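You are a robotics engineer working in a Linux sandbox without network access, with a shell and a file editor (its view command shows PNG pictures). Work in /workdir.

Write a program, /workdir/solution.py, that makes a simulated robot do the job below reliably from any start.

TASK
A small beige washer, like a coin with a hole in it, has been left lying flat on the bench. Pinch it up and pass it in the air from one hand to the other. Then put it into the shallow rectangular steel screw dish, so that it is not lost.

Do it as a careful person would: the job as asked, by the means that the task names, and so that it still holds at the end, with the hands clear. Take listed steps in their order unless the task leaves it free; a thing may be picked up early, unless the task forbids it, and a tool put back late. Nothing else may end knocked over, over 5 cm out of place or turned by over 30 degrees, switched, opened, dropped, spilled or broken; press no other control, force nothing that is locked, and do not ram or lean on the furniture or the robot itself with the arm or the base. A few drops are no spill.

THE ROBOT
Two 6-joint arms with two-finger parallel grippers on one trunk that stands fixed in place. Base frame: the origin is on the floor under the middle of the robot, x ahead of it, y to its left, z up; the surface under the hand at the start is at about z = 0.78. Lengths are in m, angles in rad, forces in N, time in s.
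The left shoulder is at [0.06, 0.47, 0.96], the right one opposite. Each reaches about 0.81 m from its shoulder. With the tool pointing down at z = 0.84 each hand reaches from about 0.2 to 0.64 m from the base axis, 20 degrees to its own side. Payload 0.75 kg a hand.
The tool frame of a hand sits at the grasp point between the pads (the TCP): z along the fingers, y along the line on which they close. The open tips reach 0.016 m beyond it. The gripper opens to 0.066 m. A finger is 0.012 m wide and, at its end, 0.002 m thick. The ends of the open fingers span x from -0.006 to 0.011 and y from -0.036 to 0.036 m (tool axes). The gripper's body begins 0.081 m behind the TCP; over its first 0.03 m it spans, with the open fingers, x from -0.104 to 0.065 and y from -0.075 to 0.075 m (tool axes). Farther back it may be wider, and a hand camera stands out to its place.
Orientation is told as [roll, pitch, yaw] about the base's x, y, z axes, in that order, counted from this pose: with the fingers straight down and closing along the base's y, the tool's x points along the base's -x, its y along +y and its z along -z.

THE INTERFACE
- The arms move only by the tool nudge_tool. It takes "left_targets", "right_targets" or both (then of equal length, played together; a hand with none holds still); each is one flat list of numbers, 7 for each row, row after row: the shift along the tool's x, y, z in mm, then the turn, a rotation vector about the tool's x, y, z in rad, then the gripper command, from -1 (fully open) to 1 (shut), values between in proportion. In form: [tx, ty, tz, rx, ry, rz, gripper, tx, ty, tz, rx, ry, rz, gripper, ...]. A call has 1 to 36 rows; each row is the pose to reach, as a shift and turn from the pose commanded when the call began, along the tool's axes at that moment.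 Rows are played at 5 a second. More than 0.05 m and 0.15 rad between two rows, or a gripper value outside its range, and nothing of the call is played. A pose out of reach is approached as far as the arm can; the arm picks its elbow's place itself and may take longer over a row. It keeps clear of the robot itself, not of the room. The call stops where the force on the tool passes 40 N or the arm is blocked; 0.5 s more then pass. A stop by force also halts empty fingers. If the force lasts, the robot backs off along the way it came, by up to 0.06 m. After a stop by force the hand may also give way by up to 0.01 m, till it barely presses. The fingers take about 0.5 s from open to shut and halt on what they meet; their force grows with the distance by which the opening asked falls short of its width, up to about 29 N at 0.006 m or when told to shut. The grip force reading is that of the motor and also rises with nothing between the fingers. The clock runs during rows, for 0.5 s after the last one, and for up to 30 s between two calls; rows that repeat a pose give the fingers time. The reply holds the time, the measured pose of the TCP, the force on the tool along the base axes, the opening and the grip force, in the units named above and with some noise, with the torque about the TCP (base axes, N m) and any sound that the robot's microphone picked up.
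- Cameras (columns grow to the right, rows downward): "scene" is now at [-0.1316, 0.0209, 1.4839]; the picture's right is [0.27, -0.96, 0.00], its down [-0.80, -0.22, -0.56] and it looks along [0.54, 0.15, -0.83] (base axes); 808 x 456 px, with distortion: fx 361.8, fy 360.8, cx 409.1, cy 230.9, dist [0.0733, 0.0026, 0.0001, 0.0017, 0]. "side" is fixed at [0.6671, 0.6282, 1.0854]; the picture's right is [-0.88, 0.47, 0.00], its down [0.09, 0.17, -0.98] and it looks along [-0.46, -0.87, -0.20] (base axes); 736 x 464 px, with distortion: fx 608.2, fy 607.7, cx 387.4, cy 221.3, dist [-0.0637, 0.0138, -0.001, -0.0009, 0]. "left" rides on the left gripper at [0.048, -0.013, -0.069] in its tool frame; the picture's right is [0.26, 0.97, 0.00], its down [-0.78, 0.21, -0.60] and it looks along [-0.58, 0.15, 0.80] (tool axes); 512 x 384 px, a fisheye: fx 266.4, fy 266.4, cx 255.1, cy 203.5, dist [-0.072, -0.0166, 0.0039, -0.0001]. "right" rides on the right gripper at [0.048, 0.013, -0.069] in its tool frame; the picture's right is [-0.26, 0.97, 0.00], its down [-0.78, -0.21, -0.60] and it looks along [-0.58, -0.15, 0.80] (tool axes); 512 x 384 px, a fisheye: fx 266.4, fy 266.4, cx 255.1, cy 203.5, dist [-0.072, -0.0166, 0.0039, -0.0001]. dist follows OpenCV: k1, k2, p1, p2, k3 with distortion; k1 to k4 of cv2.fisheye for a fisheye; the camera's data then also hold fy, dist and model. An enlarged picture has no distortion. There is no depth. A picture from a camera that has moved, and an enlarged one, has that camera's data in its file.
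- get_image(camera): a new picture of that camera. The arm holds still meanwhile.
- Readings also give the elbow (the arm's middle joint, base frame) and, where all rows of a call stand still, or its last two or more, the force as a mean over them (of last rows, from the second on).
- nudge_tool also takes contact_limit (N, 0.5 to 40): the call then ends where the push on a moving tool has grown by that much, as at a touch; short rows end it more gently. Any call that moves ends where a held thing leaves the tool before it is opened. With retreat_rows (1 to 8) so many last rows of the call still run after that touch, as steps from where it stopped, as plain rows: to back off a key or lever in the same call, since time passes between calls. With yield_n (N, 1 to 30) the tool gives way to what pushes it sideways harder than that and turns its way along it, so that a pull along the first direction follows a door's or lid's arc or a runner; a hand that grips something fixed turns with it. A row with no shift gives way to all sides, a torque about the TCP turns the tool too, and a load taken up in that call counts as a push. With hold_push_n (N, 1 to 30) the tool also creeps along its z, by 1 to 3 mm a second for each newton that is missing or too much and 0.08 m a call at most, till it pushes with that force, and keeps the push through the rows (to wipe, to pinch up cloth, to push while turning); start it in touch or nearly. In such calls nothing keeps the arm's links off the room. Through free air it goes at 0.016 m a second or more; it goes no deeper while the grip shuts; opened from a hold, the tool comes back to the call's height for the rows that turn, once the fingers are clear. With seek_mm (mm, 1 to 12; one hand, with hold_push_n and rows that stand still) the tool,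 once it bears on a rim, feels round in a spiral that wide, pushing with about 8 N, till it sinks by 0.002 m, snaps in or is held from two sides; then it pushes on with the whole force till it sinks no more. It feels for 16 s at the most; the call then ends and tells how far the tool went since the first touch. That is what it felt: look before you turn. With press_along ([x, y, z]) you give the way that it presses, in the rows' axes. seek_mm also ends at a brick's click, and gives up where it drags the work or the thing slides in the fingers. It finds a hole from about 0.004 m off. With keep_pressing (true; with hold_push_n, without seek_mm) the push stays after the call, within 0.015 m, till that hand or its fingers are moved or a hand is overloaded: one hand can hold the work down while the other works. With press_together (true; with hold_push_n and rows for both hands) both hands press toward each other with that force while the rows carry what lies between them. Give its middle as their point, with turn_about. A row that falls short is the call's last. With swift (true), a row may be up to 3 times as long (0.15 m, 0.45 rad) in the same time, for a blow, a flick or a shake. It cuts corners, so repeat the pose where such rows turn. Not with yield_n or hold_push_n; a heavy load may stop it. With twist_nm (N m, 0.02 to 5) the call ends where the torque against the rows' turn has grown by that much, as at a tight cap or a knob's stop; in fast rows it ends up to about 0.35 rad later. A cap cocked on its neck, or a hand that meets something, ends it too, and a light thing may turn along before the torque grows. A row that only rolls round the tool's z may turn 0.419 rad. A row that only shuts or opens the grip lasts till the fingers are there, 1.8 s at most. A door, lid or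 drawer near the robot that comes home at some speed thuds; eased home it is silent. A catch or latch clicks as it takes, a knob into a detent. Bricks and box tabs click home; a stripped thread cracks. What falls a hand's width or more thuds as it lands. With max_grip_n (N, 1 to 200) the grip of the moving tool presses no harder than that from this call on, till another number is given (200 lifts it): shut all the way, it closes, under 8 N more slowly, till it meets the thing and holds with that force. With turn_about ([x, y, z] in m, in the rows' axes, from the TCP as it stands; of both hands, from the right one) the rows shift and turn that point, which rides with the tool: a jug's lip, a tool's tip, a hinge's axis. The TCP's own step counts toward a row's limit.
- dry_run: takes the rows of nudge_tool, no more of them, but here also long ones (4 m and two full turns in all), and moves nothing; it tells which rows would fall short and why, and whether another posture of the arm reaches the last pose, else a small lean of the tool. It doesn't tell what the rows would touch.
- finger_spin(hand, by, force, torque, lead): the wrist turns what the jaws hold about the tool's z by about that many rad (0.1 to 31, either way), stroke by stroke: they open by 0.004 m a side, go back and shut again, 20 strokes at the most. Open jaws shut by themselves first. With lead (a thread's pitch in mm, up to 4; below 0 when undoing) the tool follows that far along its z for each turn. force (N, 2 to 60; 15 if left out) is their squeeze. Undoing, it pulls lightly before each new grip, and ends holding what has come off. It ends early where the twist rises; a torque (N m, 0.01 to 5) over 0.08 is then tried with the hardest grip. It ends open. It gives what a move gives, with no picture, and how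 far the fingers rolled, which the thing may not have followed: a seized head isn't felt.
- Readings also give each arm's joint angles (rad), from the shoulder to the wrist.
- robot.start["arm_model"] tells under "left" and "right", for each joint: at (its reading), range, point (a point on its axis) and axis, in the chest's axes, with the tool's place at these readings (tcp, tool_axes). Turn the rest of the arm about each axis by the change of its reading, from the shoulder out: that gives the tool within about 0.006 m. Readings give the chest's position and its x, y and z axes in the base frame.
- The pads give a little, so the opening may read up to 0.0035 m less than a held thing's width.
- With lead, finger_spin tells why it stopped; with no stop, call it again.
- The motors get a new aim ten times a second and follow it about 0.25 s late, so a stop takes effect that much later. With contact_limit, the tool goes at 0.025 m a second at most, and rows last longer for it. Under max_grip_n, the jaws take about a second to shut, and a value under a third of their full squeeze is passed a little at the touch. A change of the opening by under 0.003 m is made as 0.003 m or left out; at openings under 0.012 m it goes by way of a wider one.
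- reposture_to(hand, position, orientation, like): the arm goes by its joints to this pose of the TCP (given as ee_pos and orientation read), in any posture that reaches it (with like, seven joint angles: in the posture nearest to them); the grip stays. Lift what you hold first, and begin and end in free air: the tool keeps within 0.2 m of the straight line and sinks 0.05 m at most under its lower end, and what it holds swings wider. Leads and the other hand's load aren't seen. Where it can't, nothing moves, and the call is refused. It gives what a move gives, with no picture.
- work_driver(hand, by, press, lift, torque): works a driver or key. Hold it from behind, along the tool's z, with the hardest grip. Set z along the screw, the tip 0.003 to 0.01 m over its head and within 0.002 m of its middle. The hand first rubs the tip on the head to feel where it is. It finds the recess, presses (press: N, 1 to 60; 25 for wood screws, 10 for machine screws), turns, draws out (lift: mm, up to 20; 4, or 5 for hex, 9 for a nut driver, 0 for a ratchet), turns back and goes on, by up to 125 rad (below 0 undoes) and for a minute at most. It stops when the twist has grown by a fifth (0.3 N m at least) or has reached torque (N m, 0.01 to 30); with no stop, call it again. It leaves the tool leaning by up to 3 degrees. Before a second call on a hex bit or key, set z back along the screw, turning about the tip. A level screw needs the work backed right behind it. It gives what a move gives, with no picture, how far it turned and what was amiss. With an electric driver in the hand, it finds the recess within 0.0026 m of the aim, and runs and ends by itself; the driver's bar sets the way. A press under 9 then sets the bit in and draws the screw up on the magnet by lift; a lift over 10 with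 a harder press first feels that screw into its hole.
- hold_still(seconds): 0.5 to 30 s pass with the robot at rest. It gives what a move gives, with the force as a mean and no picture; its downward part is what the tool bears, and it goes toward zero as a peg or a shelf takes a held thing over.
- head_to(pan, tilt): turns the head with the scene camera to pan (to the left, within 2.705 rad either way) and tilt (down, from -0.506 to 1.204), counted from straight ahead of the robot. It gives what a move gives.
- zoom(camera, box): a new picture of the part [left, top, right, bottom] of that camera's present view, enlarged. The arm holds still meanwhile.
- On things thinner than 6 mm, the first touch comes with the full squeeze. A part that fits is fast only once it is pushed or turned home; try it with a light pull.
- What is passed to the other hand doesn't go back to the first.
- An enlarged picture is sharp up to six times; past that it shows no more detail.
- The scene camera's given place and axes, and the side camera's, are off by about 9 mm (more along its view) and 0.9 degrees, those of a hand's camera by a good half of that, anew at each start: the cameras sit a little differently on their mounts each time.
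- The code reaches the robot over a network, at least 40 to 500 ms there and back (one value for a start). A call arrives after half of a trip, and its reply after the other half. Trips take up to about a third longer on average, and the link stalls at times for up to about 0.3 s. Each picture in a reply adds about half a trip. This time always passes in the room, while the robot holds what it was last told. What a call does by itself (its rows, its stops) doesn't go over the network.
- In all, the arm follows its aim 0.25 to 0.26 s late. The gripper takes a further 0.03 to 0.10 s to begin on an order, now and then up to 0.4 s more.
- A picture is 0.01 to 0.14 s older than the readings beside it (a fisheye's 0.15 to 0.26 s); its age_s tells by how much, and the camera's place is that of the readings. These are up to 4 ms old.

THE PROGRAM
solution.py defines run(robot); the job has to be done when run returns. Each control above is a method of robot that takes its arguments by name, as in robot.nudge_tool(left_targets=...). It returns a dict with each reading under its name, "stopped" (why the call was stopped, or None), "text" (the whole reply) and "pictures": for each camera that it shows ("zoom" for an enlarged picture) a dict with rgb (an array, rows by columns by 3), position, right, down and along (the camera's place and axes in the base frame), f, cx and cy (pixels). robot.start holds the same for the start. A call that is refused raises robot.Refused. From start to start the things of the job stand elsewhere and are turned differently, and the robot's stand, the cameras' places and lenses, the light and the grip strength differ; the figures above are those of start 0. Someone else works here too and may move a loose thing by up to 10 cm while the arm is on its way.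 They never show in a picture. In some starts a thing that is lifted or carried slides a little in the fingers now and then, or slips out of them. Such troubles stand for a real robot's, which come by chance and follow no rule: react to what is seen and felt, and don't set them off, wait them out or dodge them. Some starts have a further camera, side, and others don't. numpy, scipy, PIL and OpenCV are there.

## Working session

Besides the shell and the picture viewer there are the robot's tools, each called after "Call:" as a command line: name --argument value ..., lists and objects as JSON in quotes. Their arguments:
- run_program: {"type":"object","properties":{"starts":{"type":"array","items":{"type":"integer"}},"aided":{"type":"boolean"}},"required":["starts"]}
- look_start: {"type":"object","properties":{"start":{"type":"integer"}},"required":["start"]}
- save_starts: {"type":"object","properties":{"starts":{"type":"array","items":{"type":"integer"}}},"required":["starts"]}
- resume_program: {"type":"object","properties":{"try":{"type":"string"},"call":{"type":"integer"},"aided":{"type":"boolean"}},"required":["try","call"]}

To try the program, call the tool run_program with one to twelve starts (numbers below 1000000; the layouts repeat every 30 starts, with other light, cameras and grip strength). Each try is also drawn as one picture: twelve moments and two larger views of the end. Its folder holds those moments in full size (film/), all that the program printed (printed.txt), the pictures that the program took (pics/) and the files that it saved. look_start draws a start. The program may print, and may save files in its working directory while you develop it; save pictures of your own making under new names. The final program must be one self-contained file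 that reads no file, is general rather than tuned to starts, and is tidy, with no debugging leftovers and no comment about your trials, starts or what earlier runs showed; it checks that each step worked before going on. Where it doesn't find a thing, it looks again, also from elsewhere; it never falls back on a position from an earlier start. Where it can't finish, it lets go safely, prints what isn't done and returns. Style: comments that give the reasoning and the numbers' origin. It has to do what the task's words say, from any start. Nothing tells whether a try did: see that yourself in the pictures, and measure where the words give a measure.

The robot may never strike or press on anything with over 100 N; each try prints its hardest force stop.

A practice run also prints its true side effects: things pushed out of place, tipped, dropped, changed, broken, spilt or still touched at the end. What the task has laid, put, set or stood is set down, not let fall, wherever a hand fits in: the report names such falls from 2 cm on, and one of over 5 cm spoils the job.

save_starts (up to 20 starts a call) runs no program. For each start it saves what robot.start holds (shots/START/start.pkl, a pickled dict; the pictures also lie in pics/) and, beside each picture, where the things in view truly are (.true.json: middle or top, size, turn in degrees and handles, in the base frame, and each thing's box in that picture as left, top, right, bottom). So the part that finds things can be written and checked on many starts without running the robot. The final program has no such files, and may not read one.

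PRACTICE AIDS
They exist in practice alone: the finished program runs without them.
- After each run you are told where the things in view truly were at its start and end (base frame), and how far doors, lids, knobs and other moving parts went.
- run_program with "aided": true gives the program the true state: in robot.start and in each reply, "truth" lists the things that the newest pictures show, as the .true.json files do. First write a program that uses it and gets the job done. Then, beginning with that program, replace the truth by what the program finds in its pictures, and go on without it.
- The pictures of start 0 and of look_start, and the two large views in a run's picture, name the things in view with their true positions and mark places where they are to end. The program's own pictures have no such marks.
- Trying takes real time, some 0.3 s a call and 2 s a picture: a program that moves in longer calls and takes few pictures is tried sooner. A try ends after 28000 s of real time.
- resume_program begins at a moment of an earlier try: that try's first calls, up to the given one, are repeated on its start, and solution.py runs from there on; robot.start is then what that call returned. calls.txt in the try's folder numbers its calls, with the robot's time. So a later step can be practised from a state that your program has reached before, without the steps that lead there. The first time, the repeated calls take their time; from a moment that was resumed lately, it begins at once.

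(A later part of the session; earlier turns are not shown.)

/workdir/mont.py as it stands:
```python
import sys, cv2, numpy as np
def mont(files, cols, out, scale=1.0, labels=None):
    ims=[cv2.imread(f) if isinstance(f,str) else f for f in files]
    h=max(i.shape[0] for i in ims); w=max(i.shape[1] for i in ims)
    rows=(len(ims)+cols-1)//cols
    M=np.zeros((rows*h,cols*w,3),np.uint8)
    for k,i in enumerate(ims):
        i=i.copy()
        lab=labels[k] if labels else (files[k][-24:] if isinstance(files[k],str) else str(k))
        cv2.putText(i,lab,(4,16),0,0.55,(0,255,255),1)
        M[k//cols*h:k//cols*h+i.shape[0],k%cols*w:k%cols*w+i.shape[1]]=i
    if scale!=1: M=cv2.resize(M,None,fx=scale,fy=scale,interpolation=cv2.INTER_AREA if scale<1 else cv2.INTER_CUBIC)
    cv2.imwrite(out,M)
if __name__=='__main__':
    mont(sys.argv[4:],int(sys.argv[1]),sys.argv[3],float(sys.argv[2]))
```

View /workdir/v/a.png

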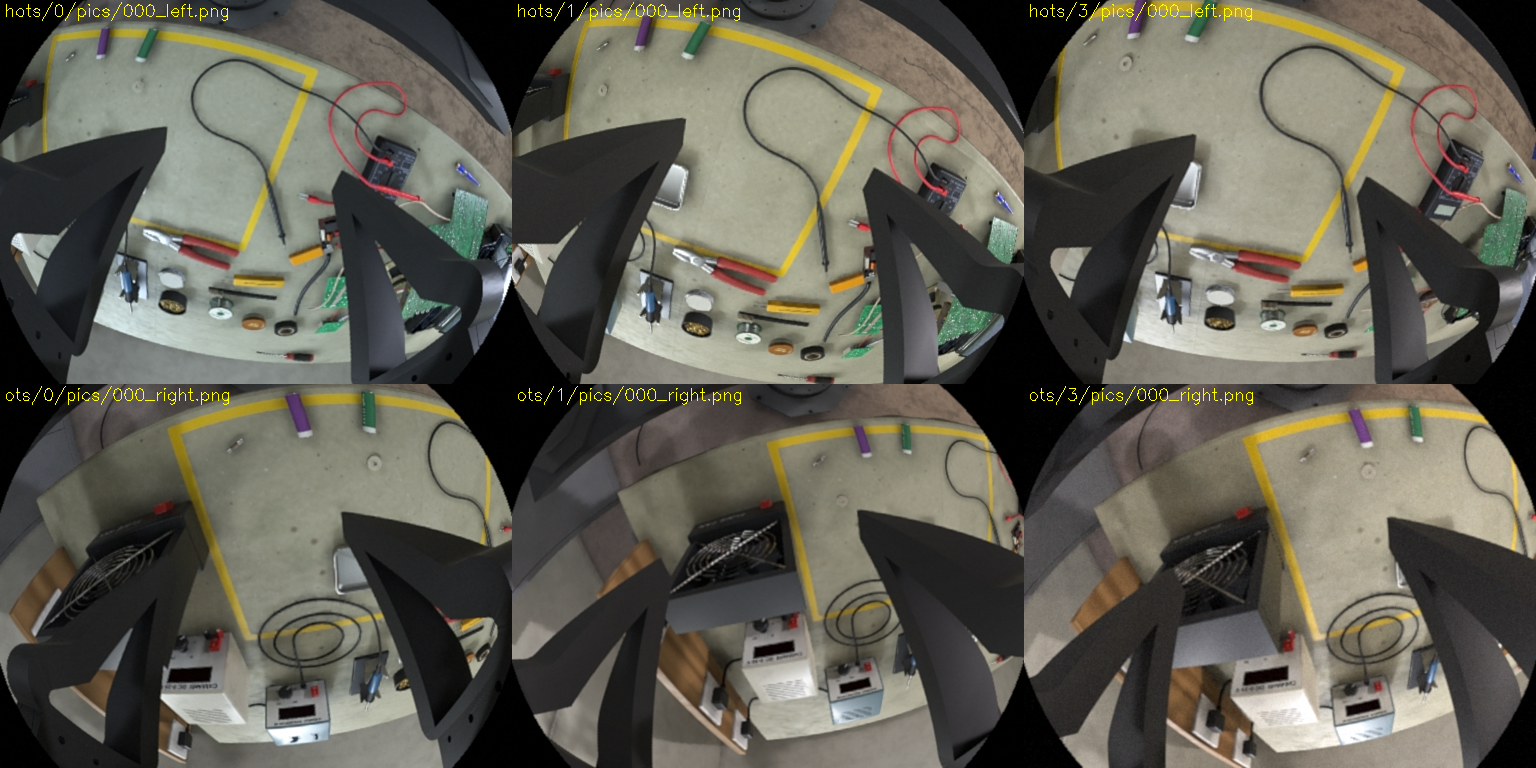

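```bash
cd /workdir; cat > xlib.py <<'E'
import numpy as np, cv2, pickle, time
from scipy.spatial.transform import Rotation as Rot
R0=np.diag([-1.,1.,-1.])
def rpy2R(o): return Rot.from_euler('xyz',o).as_matrix()@R0
def R2rpy(R): return Rot.from_matrix(R@R0.T).as_euler('xyz')
class X:
    def __init__(s,robot):
        s.r=robot; s.last=robot.start; s.log=[]; s.grip={'left':-1,'right':-1}
    def call(s,name,tag='',**k):
        o=getattr(s.r,name)(**k)
        s.log.append((name,tag,k,o))
        if 'left_ee_pos' in o: s.last=o
        return o
    def pose(s,h): return np.array(s.last[h+'_ee_pos']),rpy2R(s.last[h+'_orientation'])
    def rows(s,h,p,R,g=None,step=0.03,astep=0.12,hold=0):
        p0,Rc=s.pose(h)
        d=Rc.T@(np.array(p)-p0); w=Rot.from_matrix(Rc.T@R).as_rotvec()
        n=int(max(1,np.ceil(np.linalg.norm(d)/step),np.ceil(np.linalg.norm(w)/astep)))
        if g is not None: s.grip[h]=g
        return [[*(d*1000*min(1,(i+1)/n)),*(w*min(1,(i+1)/n)),s.grip[h]] for i in range(n+hold)]
    def go(s,h,p,R=None,g=None,step=0.03,astep=0.12,hold=0,**k):
        if R is None: R=s.pose(h)[1]
        rows=s.rows(h,p,R,g,step,astep,hold)
        o=s.call('nudge_tool',**{h+'_targets':[float(v) for r in rows for v in r]},**k)
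        p1,R1=s.pose(h)
        print('go',h,np.round(p,4),'err mm',np.round((p1-p)*1000,1),'rot',np.round(Rot.from_matrix(R1@R.T).as_rotvec(),3),'F',o[h+'_wrist_force'],'op',o[h+'_opening'],o[h+'_gripper_force'],'t',o['clock'],o['stopped'])
        return o
    def rel(s,h,d=(0,0,0),w=(0,0,0),g=None,n=1,hold=0,**k):
        if g is not None: s.grip[h]=g
        p0,Rc=s.pose(h)
        rows=[[*(np.array(d,float)*min(1,(i+1)/n)),*(np.array(w,float)*min(1,(i+1)/n)),s.grip[h]] for i in range(n+hold)]
        o=s.call('nudge_tool',**{h+'_targets':[float(v) for r in rows for v in r]},**k)
        p1,R1=s.pose(h)
        print('rel',h,d,w,'moved',np.round(Rc.T@(p1-p0)*1000,1),np.round(Rot.from_matrix(Rc.T@R1).as_rotvec(),3),'at',p1,'F',o[h+'_wrist_force'],'op',o[h+'_opening'],o[h+'_gripper_force'],'t',o['clock'],o['stopped'])
        return o
    def pic(s,c,tag=''): return s.call('get_image',tag,camera=c)['pictures'][c]
    def zoom(s,c,box,tag=''): return s.call('zoom',tag,camera=c,box=[int(round(b)) for b in box])['pictures']['zoom']
    def save(s): pickle.dump(s.log,open('log.pkl','wb'))
def project(c,P):
    P=np.atleast_2d(P)-c['position']; Q=P@np.array([c['right'],c['down'],c['along']]).T
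    K=np.array([[c['f'],0,c['cx']],[0,c.get('fy',c['f']),c['cy']],[0,0,1.]])
    if c.get('model')=='fisheye':
        return cv2.fisheye.projectPoints(Q[None],np.zeros(3),np.zeros(3),K,np.array(c['dist'],float))[0].reshape(-1,2)
    return cv2.projectPoints(Q,np.zeros(3),np.zeros(3),K,np.array(c.get('dist',np.zeros(5)),float))[0].reshape(-1,2)
def truth(o,name):
    for t in o.get('truth',[]) if isinstance(o.get('truth'),list) else o['truth'].get('things',[]):
        if t['name']==name and 'centre' in t: return np.array(t['centre'])
E
cat > e1.py <<'E'
def run(robot):
    x=X(robot)
    try:
        print(type(robot.start['truth']), str(robot.start['truth'])[:300])
        W=np.array([0.36,0.011,0.7815])
        o=x.call('head_to',pan=0.0,tilt=0.95); print(o.keys(), o['pictures'].keys()); print(o['text'])
        c=x.pic('scene'); print(x.log[-1][3]['text'])
        u,v=project(c,W)[0]
        z=x.zoom('scene',[u-100,v-70,u+100,v+50]); print({k:(b if k!='rgb' else b.shape) for k,b in z.items()}); print(x.log[-1][3]['text'])
        z=x.zoom('scene',[u-50,v-30,u+50,v+30]); print({k:(b if k!='rgb' else b.shape) for k,b in z.items()})
        x.go('right',[0.3,-0.25,1.08],R0)
        o=x.go('left',W+[0,0,0.12],R0); print(o['text'], o['pictures'].keys())
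        x.go('left',W+[0,0,0.12],R0)
        x.go('left',W+[0,0,0.12],R0)
        c=x.pic('left')
        o=x.go('left',W+[0,0,0.05],R0,g=0.0)
        o=x.go('left',W+[0,0,0.05],R0,g=0.0)
        c=x.pic('left')
        z=x.zoom('left',[170,70,340,200]); print({k:(b if k!='rgb' else b.shape) for k,b in z.items()})
        s=x.pic('side'); u,v=project(s,x.pose('left')[0])[0]
        x.zoom('side',[u-65,v-35,u+65,v+55])
        for g in (0.3,0.6,1.0):
            x.rel('left',g=g,hold=3)
            x.pic('left')
            z=x.zoom('left',[170,70,340,200])
        x.zoom('side',[u-65,v-35,u+65,v+55])
        for d in (1,1,1,2,2,-1,-1,-1,-2,-2,-4,4):
            x.rel('left',(d,0,0),hold=1)
        for d in (1,1,1,2,2,-1,-1,-1,-2,-2,-4,4):
            x.rel('left',(0,d,0),hold=1)
        for d in (1,1,1,2,2,-1,-1,-1,-2,-2,-4,4):
            x.rel('left',(0,0,d),hold=1)
    finally: x.save()
E
cat xlib.py e1.py > solution.py
```

```text
(no output)
```

Call:
run_program --starts '[0]' --aided true

```text
start 0: the program ran to its end; ended at 51 s after 61 calls; force stops 0; side effects: none; picture: runs/003_start0/film.png
truly, at the start (base frame, m): washer middle [0.36, 0.011, 0.781], turned 112.0 degrees; screw dish top [0.49, 0.0, 0.783], turned -90.0 degrees; fan rotor middle [0.397, -0.26, 0.885], turned to -0.0 degrees (shut 0.0, open 360.0); scorched fuse middle [0.321, -0.13, 0.783], turned -60.0 degrees; battery middle [0.3, -0.062, 0.787], turned 5.0 degrees; fume fan switch middle [0.359, -0.215, 0.802], turned to -12.0 degrees (shut -12.0, open 12.0); fume fan middle [0.4, -0.26, 0.867], turned -90.0 degrees; battery middle [0.3, 0.012, 0.787], turned -10.0 degrees; black test lead middle [0.349, 0.189, 0.789]; screw dish middle [0.49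, 0.0, 0.787], turned -90.0 degrees; red test lead middle [0.317, 0.319, 0.793]; bench power supply switch middle [0.564, -0.224, 0.814], turned to -12.0 degrees (shut -12.0, open 12.0); black meter plug middle [0.338, 0.358, 0.812], turned -84.0 degrees; red meter plug middle [0.351, 0.359, 0.812], turned -84.0 degrees; fume fan plug middle [0.44, -0.403, 0.88], turned 180.0 degrees; voltage dial middle [0.556, -0.278, 0.813], turned to 0.0 degrees (shut 0.0, open 270.0)
truly, at the end (base frame, m): washer middle [0.345, -0.052, 0.781], turned 115.0 degrees; screw dish top [0.49, 0.0, 0.783], turned -90.0 degrees; battery middle [0.3, 0.012, 0.787], turned -10.0 degrees; battery middle [0.3, -0.062, 0.787], turned 5.0 degrees; screw dish middle [0.49, 0.0, 0.787], turned -90.0 degrees; scorched fuse middle [0.321, -0.13, 0.783], turned -60.0 degrees; black test lead middle [0.349, 0.189, 0.789]; fan rotor middle [0.397, -0.26, 0.885], turned to -0.0 degrees (shut 0.0, open 360.0); fume fan switch middle [0.359, -0.215, 0.802], turned to -12.0 degrees (shut -12.0, open 12.0); fume fan middle [0.4, -0.26, 0.867], turned -90.0 degrees; fume fan plug middle [0.44, -0.403, 0.88], turned 180.0 degrees; pliers middle [0.607, 0.135, 0.788], turned -98.0 degrees; black test probe middle [0.511, 0.26, 0.785], turned -148.0 degrees; soldering iron cord middle [0.623, -0.081, 0.785]; fork terminal middle [0.46, 0.292, 0.785], turned -90.0 degrees; red test lead middle [0.317, 0.319, 0.793]
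truly, parts that move: fan rotor turns from 0 (shut) to 360 (open) degrees: -0 at the start, -0 to -0 on the way, -0 at the end; fume fan switch turns from -12 (shut) to 12 (open) degrees: -12 at the start, -12 to -12 on the way, -12 at the end; bench power supply switch turns from -12 (shut) to 12 (open) degrees: -12 at the start, -12 to -12 on the way, -12 at the end; voltage dial turns from 0 (shut) to 270 (open) degrees: 0 at the start, 0 to 0 on the way, 0 at the end; multimeter dial turns from 0 (shut) to 324 (open) degrees: 0 at the start, 0 to 0 on the way, 0 at the end
 [0. 0. 0.] at [0.3561 0.0195 0.8147] F [2.1, -3.8, -2.9] op 0.0 22.8 t 34.1 None
rel left (0, -1, 0) (0, 0, 0) moved [-0.1 -0.1 -0.2] [0.002 0.    0.   ] at [0.3562 0.0194 0.8149] F [-0.6, 1.7, -3.0] op 0.0 22.4 t 35.1 None
rel left (0, -2, 0) (0, 0, 0) moved [-1.1 -1.8 -3.8] [ 0.003 -0.003 -0.   ] at [0.3574 0.0175 0.8186] F [-8.1, 14.4, -1.8] op 0.0 22.4 t 36.1 None
rel left (0, -2, 0) (0, 0, 0) moved [-0.8 -2.7 -3.7] [ 0.007 -0.003  0.002] at [0.3583 0.0147 0.8222] F [-9.1, 16.8, -0.7] op 0.0 22.9 t 37.1 None
rel left (0, -4, 0) (0, 0, 0) moved [-1.8 -4.8 -6. ] [ 0.009 -0.008 -0.001] at [0.3602 0.0098 0.8281] F [-13.6, 21.4, 0.7] op 0.0 22.9 t 38.1 None
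rel left (0, 4, 0) (0, 0, 0) moved [1.8 2.9 4.8] [-0.008  0.005  0.001] at [0.3584 0.0127 0.8233] F [6.6, -10.5, 2.8] op 0.0 22.8 t 39.1 None
rel left (0, 0, 1) (0, 0, 0) moved [0.1 0.1 0.2] [0.    0.002 0.   ] at [0.3583 0.0128 0.8231] F [6.1, -9.2, 2.7] op 0.0 22.7 t 40.0 None
rel left (0, 0, 1) (0, 0, 0) moved [-0.  -0.   0.1] [-0.    -0.002 -0.   ] at [0.3583 0.0128 0.823 ] F [2.1, -2.9, 1.6] op 0.0 22.7 t 41.0 None
rel left (0, 0, 1) (0, 0, 0) moved [-0.1 -0.3  0.1] [ 0.001  0.    -0.   ] at [0.3584 0.0125 0.8229] F [1.7, -2.4, 2.3] op 0.0 22.1 t 42.0 None
rel left (0, 0, 2) (0, 0, 0) moved [-0.1 -0.5  0.3] [ 0.004 -0.001 -0.   ] at [0.3585 0.012  0.8226] F [-0.3, 1.5, 2.5] op 0.0 23.0 t 43.0 None
rel left (0, 0, 2) (0, 0, 0) moved [-0.5 -0.7  0.3] [ 0.003 -0.004 -0.   ] at [0.359  0.0113 0.8223] F [2.8, -3.7, 5.2] op 0.0 22.6 t 44.0 None
rel left (0, 0, -1) (0, 0, 0) moved [0.3 0.4 0.5] [-0.002  0.002  0.   ] at [0.3587 0.0117 0.8218] F [5.5, -6.4, 3.4] op 0.0 22.9 t 45.0 None
rel left (0, 0, -1) (0, 0, 0) moved [ 0.2 -0.   0.3] [0. 0. 0.] at [0.3585 0.0117 0.8215] F [-5.5, 8.6, 1.9] op 0.0 22.5 t 46.0 None
rel left (0, 0, -1) (0, 0, 0) moved [0. 0. 0.] [0. 0. 0.] at [0.3585 0.0117 0.8215] F [-4.9, 8.1, 1.0] op 0.0 22.5 t 46.9 None
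rel left (0, 0, -2) (0, 0, 0) moved [ 0.5  0.4 -0.3] [-0.003  0.002 -0.001] at [0.358  0.0121 0.8218] F [-2.8, 3.8, -0.3] op 0.0 23.0 t 47.9 None
rel left (0, 0, -2) (0, 0, 0) moved [0.1 0.2 0.1] [-0.002  0.001  0.   ] at [0.3579 0.0123 0.8217] F [-0.8, 0.3, -0.4] op 0.0 22.8 t 48.9 None
rel left (0, 0, -4) (0, 0, 0) moved [0.8 1.5 0.1] [-0.007  0.006  0.001] at [0.3571 0.0138 0.8216] F [-5.8, 8.1, -2.3] op 0.0 22.7 t 49.9 None
rel left (0, 0, 4) (0, 0, 0) moved [-0.5 -0.5 -0. ] [ 0.004 -0.004 -0.   ] at [0.3576 0.0133 0.8216] F [4.0, -5.0, 1.0] op 0.0 22.6 t 50.9 None
```

```bash
cd /workdir; ls runs/003_start0 runs/003_start0/pics; cat runs/003_start0/printed.txt | cut -c1-260 | grep -v "^right_\|^chest\|elbow"
```

```text
runs/003_start0:
calls.txt
film
film.png
log.pkl
pics
printed.txt
solution.py

runs/003_start0/pics:
000_left.json
000_left.png
000_right.json
000_right.png
000_scene.json
000_scene.png
000_side.json
000_side.png
002_scene.json
002_scene.png
003_zoom.json
003_zoom.png
004_zoom.json
004_zoom.png
010_left.json
010_left.png
013_left.json
013_left.png
014_zoom.json
014_zoom.png
015_side.json
015_side.png
016_zoom.json
016_zoom.png
018_left.json
018_left.png
019_zoom.json
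019_zoom.png
022_left.json
022_left.png
023_zoom.json
023_zoom.png
025_left.json
025_left.png
026_zoom.json
026_zoom.png
027_zoom.json
027_zoom.png
<class 'list'> [{'name': 'washer', 'centre': [0.36, 0.011, 0.781], 'size': [0.018, 0.018, 0.003], 'yaw': 112.0, 'tilt': 0, 'foot_top_z': [0.78, 0.783]}, {'name': 'screw dish', 'top': [0.49, 0.0, 0.783], 'size': [0.084, 0.056], 'yaw': -90.0}, {'name': 'fan roto
clock: 1.3
left_ee_pos: [0.3172, 0.1581, 1.0426]
left_orientation: [0.009, 0.007, 0.0]
left_wrist_force: [-1.5, 2.5, -1.8]
left_torque: [-0.13, -0.07, -0.03]
left_opening: 0.0659
left_gripper_force: 0.0
left_joint angles: [0.881, 0.159, 0.0, 1.426, 0.002, 1.567, 0.88]
head pan, tilt: [0.002, 0.949]
taken
{'position': array([-1.2680e-01,  1.0000e-04,  1.4861e+00]), 'right': array([ 9.e-04, -1.e+00,  0.e+00]), 'down': array([-8.127e-01, -8.000e-04, -5.827e-01]), 'along': array([ 5.827e-01,  5.000e-04, -8.127e-01]), 'f': 1371.8, 'cx': 419.7, 'cy': 242.1, 'age_s':
3.79 times; it has an f, cx and cy of its own
{'position': array([-1.2680e-01,  1.0000e-04,  1.4861e+00]), 'right': array([ 9.e-04, -1.e+00,  0.e+00]), 'down': array([-8.127e-01, -7.000e-04, -5.827e-01]), 'along': array([ 5.827e-01,  5.000e-04, -8.127e-01]), 'f': 2741.7, 'cx': 435.2, 'cy': 181.1, 'age_s':
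go right [ 0.3  -0.25  1.08] err mm [ 3.1 -0.8 -3.5] rot [-0.004  0.007  0.003] F [9.2, 9.8, 3.7] op 0.0659 0.1 t 3.5 None
go left [0.36   0.011  0.9015] err mm [0.3 1.  3.1] rot [0.004 0.    0.   ] F [-13.1, 22.1, -3.0] op 0.0659 0.0 t 5.5 None
clock: 5.5
left_ee_pos: [0.3603, 0.012, 0.9046]
left_orientation: [0.004, 0.0, 0.0]
left_wrist_force: [-13.1, 22.1, -3.0]
left_torque: [-0.33, -0.06, -0.02]
left_opening: 0.0659
left_gripper_force: 0.0
left_joint angles: [0.991, 0.759, 0.0, 0.92, 0.0, 1.466, 0.99]
left joints allow a turn about the tool's z of: [4.014, -1.92]
head pan, tilt: [0.002, 0.949] dict_keys([])
go left [0.36   0.011  0.9015] err mm [ 0.8 -0.1  1.7] rot [ 0.    -0.002  0.   ] F [-7.6, 12.9, 1.3] op 0.0659 0.1 t 6.2 None
go left [0.36   0.011  0.9015] err mm [ 1.  -0.9 -0.6] rot [-0.003 -0.003 -0.   ] F [3.5, -4.3, 4.6] op 0.0659 0.0 t 7.0 None
go left [0.36   0.011  0.8315] err mm [-0.2 -1.3  2.4] rot [-0.01  -0.006 -0.   ] F [1.9, -3.2, 6.0] op 0.033 0.0 t 8.3 None
go left [0.36   0.011  0.8315] err mm [-1.3  0.6 -3.3] rot [ 0.002  0.003 -0.   ] F [-8.6, 13.7, 1.3] op 0.033 0.1 t 9.1 None
{'position': array([ 3.112e-01, -3.000e-04,  8.974e-01]), 'right': array([-0.2554,  0.9668,  0.0035]), 'down': array([0.777 , 0.2031, 0.5959]), 'along': array([ 0.5754,  0.1549, -0.8031]), 'f': 679.2, 'cx': 256.2, 'cy': 461.3, 'age_s': 0.251, 'rgb': (512, 512,
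rel left (0, 0, 0) (0, 0, 0) moved [0.2 0.1 0.3] [-0.002 -0.    -0.   ] at [0.3585 0.0117 0.8279] F [-8.1, 15.0, 1.8] op 0.023 0.1 t 11.2 None
rel left (0, 0, 0) (0, 0, 0) moved [ 0.2 -0.1  0.8] [-0.001  0.002  0.002] at [0.3583 0.0116 0.8271] F [-9.1, 13.7, 2.1] op 0.013 0.1 t 13.1 None
rel left (0, 0, 0) (0, 0, 0) moved [0.2 0.4 0.8] [-0.004  0.002  0.   ] at [0.3581 0.012  0.8263] F [-10.8, 15.6, 1.5] op 0.0 22.1 t 15.0 None
rel left (1, 0, 0) (0, 0, 0) moved [-0.  -0.1 -0. ] [0. 0. 0.] at [0.3581 0.0119 0.8263] F [-4.0, 7.3, 2.4] op 0.0 22.4 t 16.3 None
rel left (1, 0, 0) (0, 0, 0) moved [ 0.1 -0.   0.1] [0. 0. 0.] at [0.358  0.0119 0.8262] F [-3.7, 6.8, 2.2] op 0.0 23.2 t 17.3 None
rel left (1, 0, 0) (0, 0, 0) moved [ 0.6 -0.1  0.2] [0. 0. 0.] at [0.3574 0.0118 0.826 ] F [0.7, 0.4, 1.5] op 0.0 23.3 t 18.3 None
rel left (2, 0, 0) (0, 0, 0) moved [ 2.5 -0.   1.9] [-0.005  0.004  0.   ] at [0.3549 0.0118 0.8241] F [6.3, -9.8, 3.6] op 0.0 23.0 t 19.3 None
rel left (2, 0, 0) (0, 0, 0) moved [3.8 1.8 4.4] [-0.009  0.005 -0.002] at [0.3511 0.0137 0.8198] F [9.3, -12.6, 0.5] op 0.0 22.5 t 20.3 None
rel left (-1, 0, 0) (0, 0, 0) moved [-0.  -0.1 -0. ] [0. 0. 0.] at [0.3511 0.0136 0.8198] F [-1.7, 2.4, -1.3] op 0.0 22.8 t 21.3 None
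rel left (-1, 0, 0) (0, 0, 0) moved [ 0.  -0.1 -0.2] [ 0.002 -0.001 -0.   ] at [0.3511 0.0135 0.82  ] F [-7.1, 9.8, -1.0] op 0.0 22.9 t 22.3 None
rel left (-1, 0, 0) (0, 0, 0) moved [-0.2 -0.1 -0.2] [-0.    -0.001 -0.   ] at [0.3513 0.0134 0.8202] F [-6.3, 9.8, -2.0] op 0.0 22.2 t 23.2 None
rel left (-2, 0, 0) (0, 0, 0) moved [-2.5 -1.2 -3.9] [ 0.005 -0.004 -0.   ] at [0.3539 0.0121 0.824 ] F [-11.4, 16.5, -0.3] op 0.0 23.1 t 24.2 None
rel left (-2, 0, 0) (0, 0, 0) moved [-1.6  0.  -0.7] [ 0.004 -0.001 -0.   ] at [0.3555 0.0121 0.8247] F [-13.0, 17.6, 0.4] op 0.0 22.5 t 25.2 None
rel left (-4, 0, 0) (0, 0, 0) moved [-4.4 -1.  -2.3] [ 0.003 -0.002 -0.   ] at [0.3599 0.0111 0.8269] F [-14.6, 21.5, 1.2] op 0.0 22.7 t 26.2 None
rel left (4, 0, 0) (0, 0, 0) moved [ 0.3 -0.2  0.2] [-0.    -0.     0.002] at [0.3596 0.0109 0.8267] F [2.7, -1.7, 3.9] op 0.0 22.9 t 27.2 None
rel left (0, 1, 0) (0, 0, 0) moved [1.4 2.2 2.8] [-0.007  0.003  0.   ] at [0.3582 0.0131 0.8239] F [7.9, -10.5, 1.4] op 0.0 22.5 t 28.2 None
rel left (0, 1, 0) (0, 0, 0) moved [0.5 0.7 1.9] [0.    0.002 0.   ] at [0.3577 0.0138 0.822 ] F [6.8, -10.1, 2.2] op 0.0 22.5 t 29.2 None
rel left (0, 1, 0) (0, 0, 0) moved [0.1 0.1 0.2] [-0.002 -0.    -0.   ] at [0.3576 0.0139 0.8218] F [7.0, -9.6, 1.5] op 0.0 22.7 t 30.2 None
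rel left (0, 2, 0) (0, 0, 0) moved [1.8 3.3 5.2] [-0.006  0.005 -0.002] at [0.3557 0.0173 0.8167] F [9.5, -14.5, 0.4] op 0.0 22.8 t 31.2 None
rel left (0, 2, 0) (0, 0, 0) moved [-0.3  1.9  2.1] [-0.006  0.002  0.   ] at [0.356  0.0193 0.8146] F [10.2, -17.6, -1.5] op 0.0 22.5 t 32.1 None
rel left (0, -1, 0) (0, 0, 0) moved [0.  0.2 0. ] [0. 0. 0.] at [0.356  0.0195 0.8146] F [9.8, -16.4, -1.3] op 0.0 22.5 t 33.1 None
rel left (0, -1, 0) (0, 0, 0) moved [-0.1  0.  -0.1] [0. 0. 0.] at [0.3561 0.0195 0.8147] F [2.1, -3.8, -2.9] op 0.0 22.8 t 34.1 None
rel left (0, -1, 0) (0, 0, 0) moved [-0.1 -0.1 -0.2] [0.002 0.    0.   ] at [0.3562 0.0194 0.8149] F [-0.6, 1.7, -3.0] op 0.0 22.4 t 35.1 None
rel left (0, -2, 0) (0, 0, 0) moved [-1.1 -1.8 -3.8] [ 0.003 -0.003 -0.   ] at [0.3574 0.0175 0.8186] F [-8.1, 14.4, -1.8] op 0.0 22.4 t 36.1 None
rel left (0, -2, 0) (0, 0, 0) moved [-0.8 -2.7 -3.7] [ 0.007 -0.003  0.002] at [0.3583 0.0147 0.8222] F [-9.1, 16.8, -0.7] op 0.0 22.9 t 37.1 None
rel left (0, -4, 0) (0, 0, 0) moved [-1.8 -4.8 -6. ] [ 0.009 -0.008 -0.001] at [0.3602 0.0098 0.8281] F [-13.6, 21.4, 0.7] op 0.0 22.9 t 38.1 None
rel left (0, 4, 0) (0, 0, 0) moved [1.8 2.9 4.8] [-0.008  0.005  0.001] at [0.3584 0.0127 0.8233] F [6.6, -10.5, 2.8] op 0.0 22.8 t 39.1 None
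rel left (0, 0, 1) (0, 0, 0) moved [0.1 0.1 0.2] [0.    0.002 0.   ] at [0.3583 0.0128 0.8231] F [6.1, -9.2, 2.7] op 0.0 22.7 t 40.0 None
rel left (0, 0, 1) (0, 0, 0) moved [-0.  -0.   0.1] [-0.    -0.002 -0.   ] at [0.3583 0.0128 0.823 ] F [2.1, -2.9, 1.6] op 0.0 22.7 t 41.0 None
rel left (0, 0, 1) (0, 0, 0) moved [-0.1 -0.3  0.1] [ 0.001  0.    -0.   ] at [0.3584 0.0125 0.8229] F [1.7, -2.4, 2.3] op 0.0 22.1 t 42.0 None
rel left (0, 0, 2) (0, 0, 0) moved [-0.1 -0.5  0.3] [ 0.004 -0.001 -0.   ] at [0.3585 0.012  0.8226] F [-0.3, 1.5, 2.5] op 0.0 23.0 t 43.0 None
rel left (0, 0, 2) (0, 0, 0) moved [-0.5 -0.7  0.3] [ 0.003 -0.004 -0.   ] at [0.359  0.0113 0.8223] F [2.8, -3.7, 5.2] op 0.0 22.6 t 44.0 None
rel left (0, 0, -1) (0, 0, 0) moved [0.3 0.4 0.5] [-0.002  0.002  0.   ] at [0.3587 0.0117 0.8218] F [5.5, -6.4, 3.4] op 0.0 22.9 t 45.0 None
rel left (0, 0, -1) (0, 0, 0) moved [ 0.2 -0.   0.3] [0. 0. 0.] at [0.3585 0.0117 0.8215] F [-5.5, 8.6, 1.9] op 0.0 22.5 t 46.0 None
rel left (0, 0, -1) (0, 0, 0) moved [0. 0. 0.] [0. 0. 0.] at [0.3585 0.0117 0.8215] F [-4.9, 8.1, 1.0] op 0.0 22.5 t 46.9 None
rel left (0, 0, -2) (0, 0, 0) moved [ 0.5  0.4 -0.3] [-0.003  0.002 -0.001] at [0.358  0.0121 0.8218] F [-2.8, 3.8, -0.3] op 0.0 23.0 t 47.9 None
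rel left (0, 0, -2) (0, 0, 0) moved [0.1 0.2 0.1] [-0.002  0.001  0.   ] at [0.3579 0.0123 0.8217] F [-0.8, 0.3, -0.4] op 0.0 22.8 t 48.9 None
rel left (0, 0, -4) (0, 0, 0) moved [0.8 1.5 0.1] [-0.007  0.006  0.001] at [0.3571 0.0138 0.8216] F [-5.8, 8.1, -2.3] op 0.0 22.7 t 49.9 None
rel left (0, 0, 4) (0, 0, 0) moved [-0.5 -0.5 -0. ] [ 0.004 -0.004 -0.   ] at [0.3576 0.0133 0.8216] F [4.0, -5.0, 1.0] op 0.0 22.6 t 50.9 None
```

View /workdir/runs/003_start0/film.png

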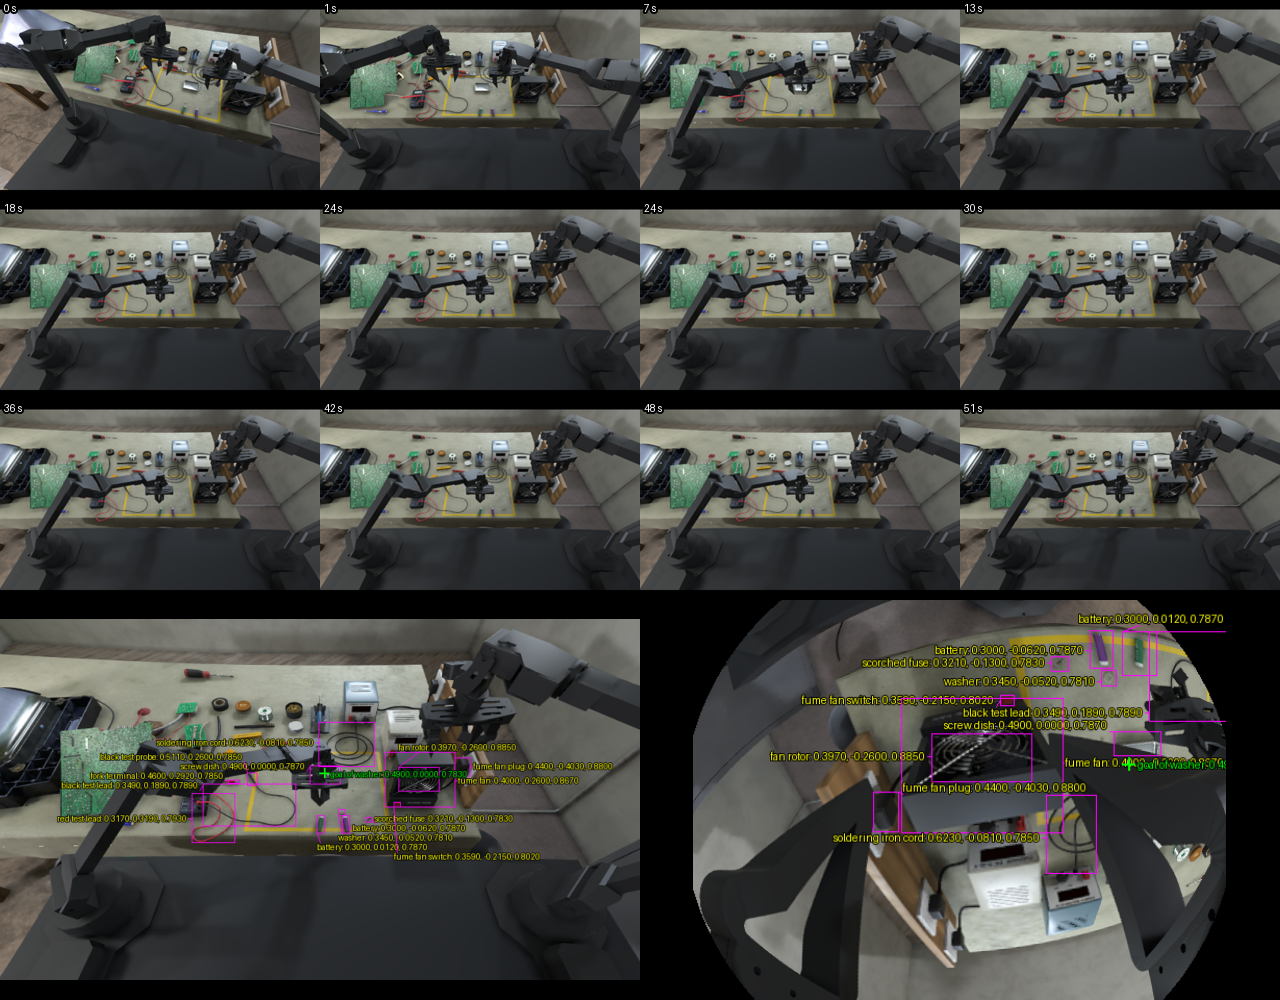

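```bash
cd /workdir; P=runs/003_start0/pics; python3 mont.py 2 1 v/a.png $P/003_zoom.png $P/004_zoom.png $P/016_zoom.png $P/027_zoom.png;  python3 mont.py 3 1 v/b.png $P/010_left.png $P/013_left.png $P/025_left.png $P/014_zoom.png $P/019_zoom.png $P/026_zoom.png; head -20 runs/003_start0/calls.txt | cut -c1-200; cat $P/014_zoom.json $P/013_left.json
```

```text
1 1.3 s head_to
2 1.4 s get_image
3 1.5 s zoom
4 1.6 s zoom
5 3.5 s nudge_tool
6 5.5 s nudge_tool
7 6.2 s nudge_tool
8 7.0 s nudge_tool
9 7.1 s get_image
10 8.3 s nudge_tool
11 9.1 s nudge_tool
12 9.2 s get_image
13 9.3 s zoom
14 9.5 s get_image
15 9.6 s zoom
16 11.2 s nudge_tool
17 11.3 s get_image
18 11.4 s zoom
19 13.1 s nudge_tool
20 13.2 s get_image
{"position": [0.3112, -0.0003, 0.8974], "right": [-0.2554, 0.9668, 0.0035], "down": [0.777, 0.2031, 0.5959], "along": [0.5754, 0.1549, -0.8031], "f": 679.2, "cx": 256.2, "cy": 461.3, "age_s": 0.251}{"position": [0.3112, -0.0004, 0.8974], "right": [-0.2554, 0.9668, 0.0033], "down": [0.7769, 0.2033, 0.5959], "along": [0.5756, 0.1547, -0.803], "f": 266.4, "cx": 255.1, "cy": 203.5, "fy": 266.4, "dist": [-0.072, -0.0166, 0.0039, -0.0001], "model": "fisheye", "age_s": 0.231}
```

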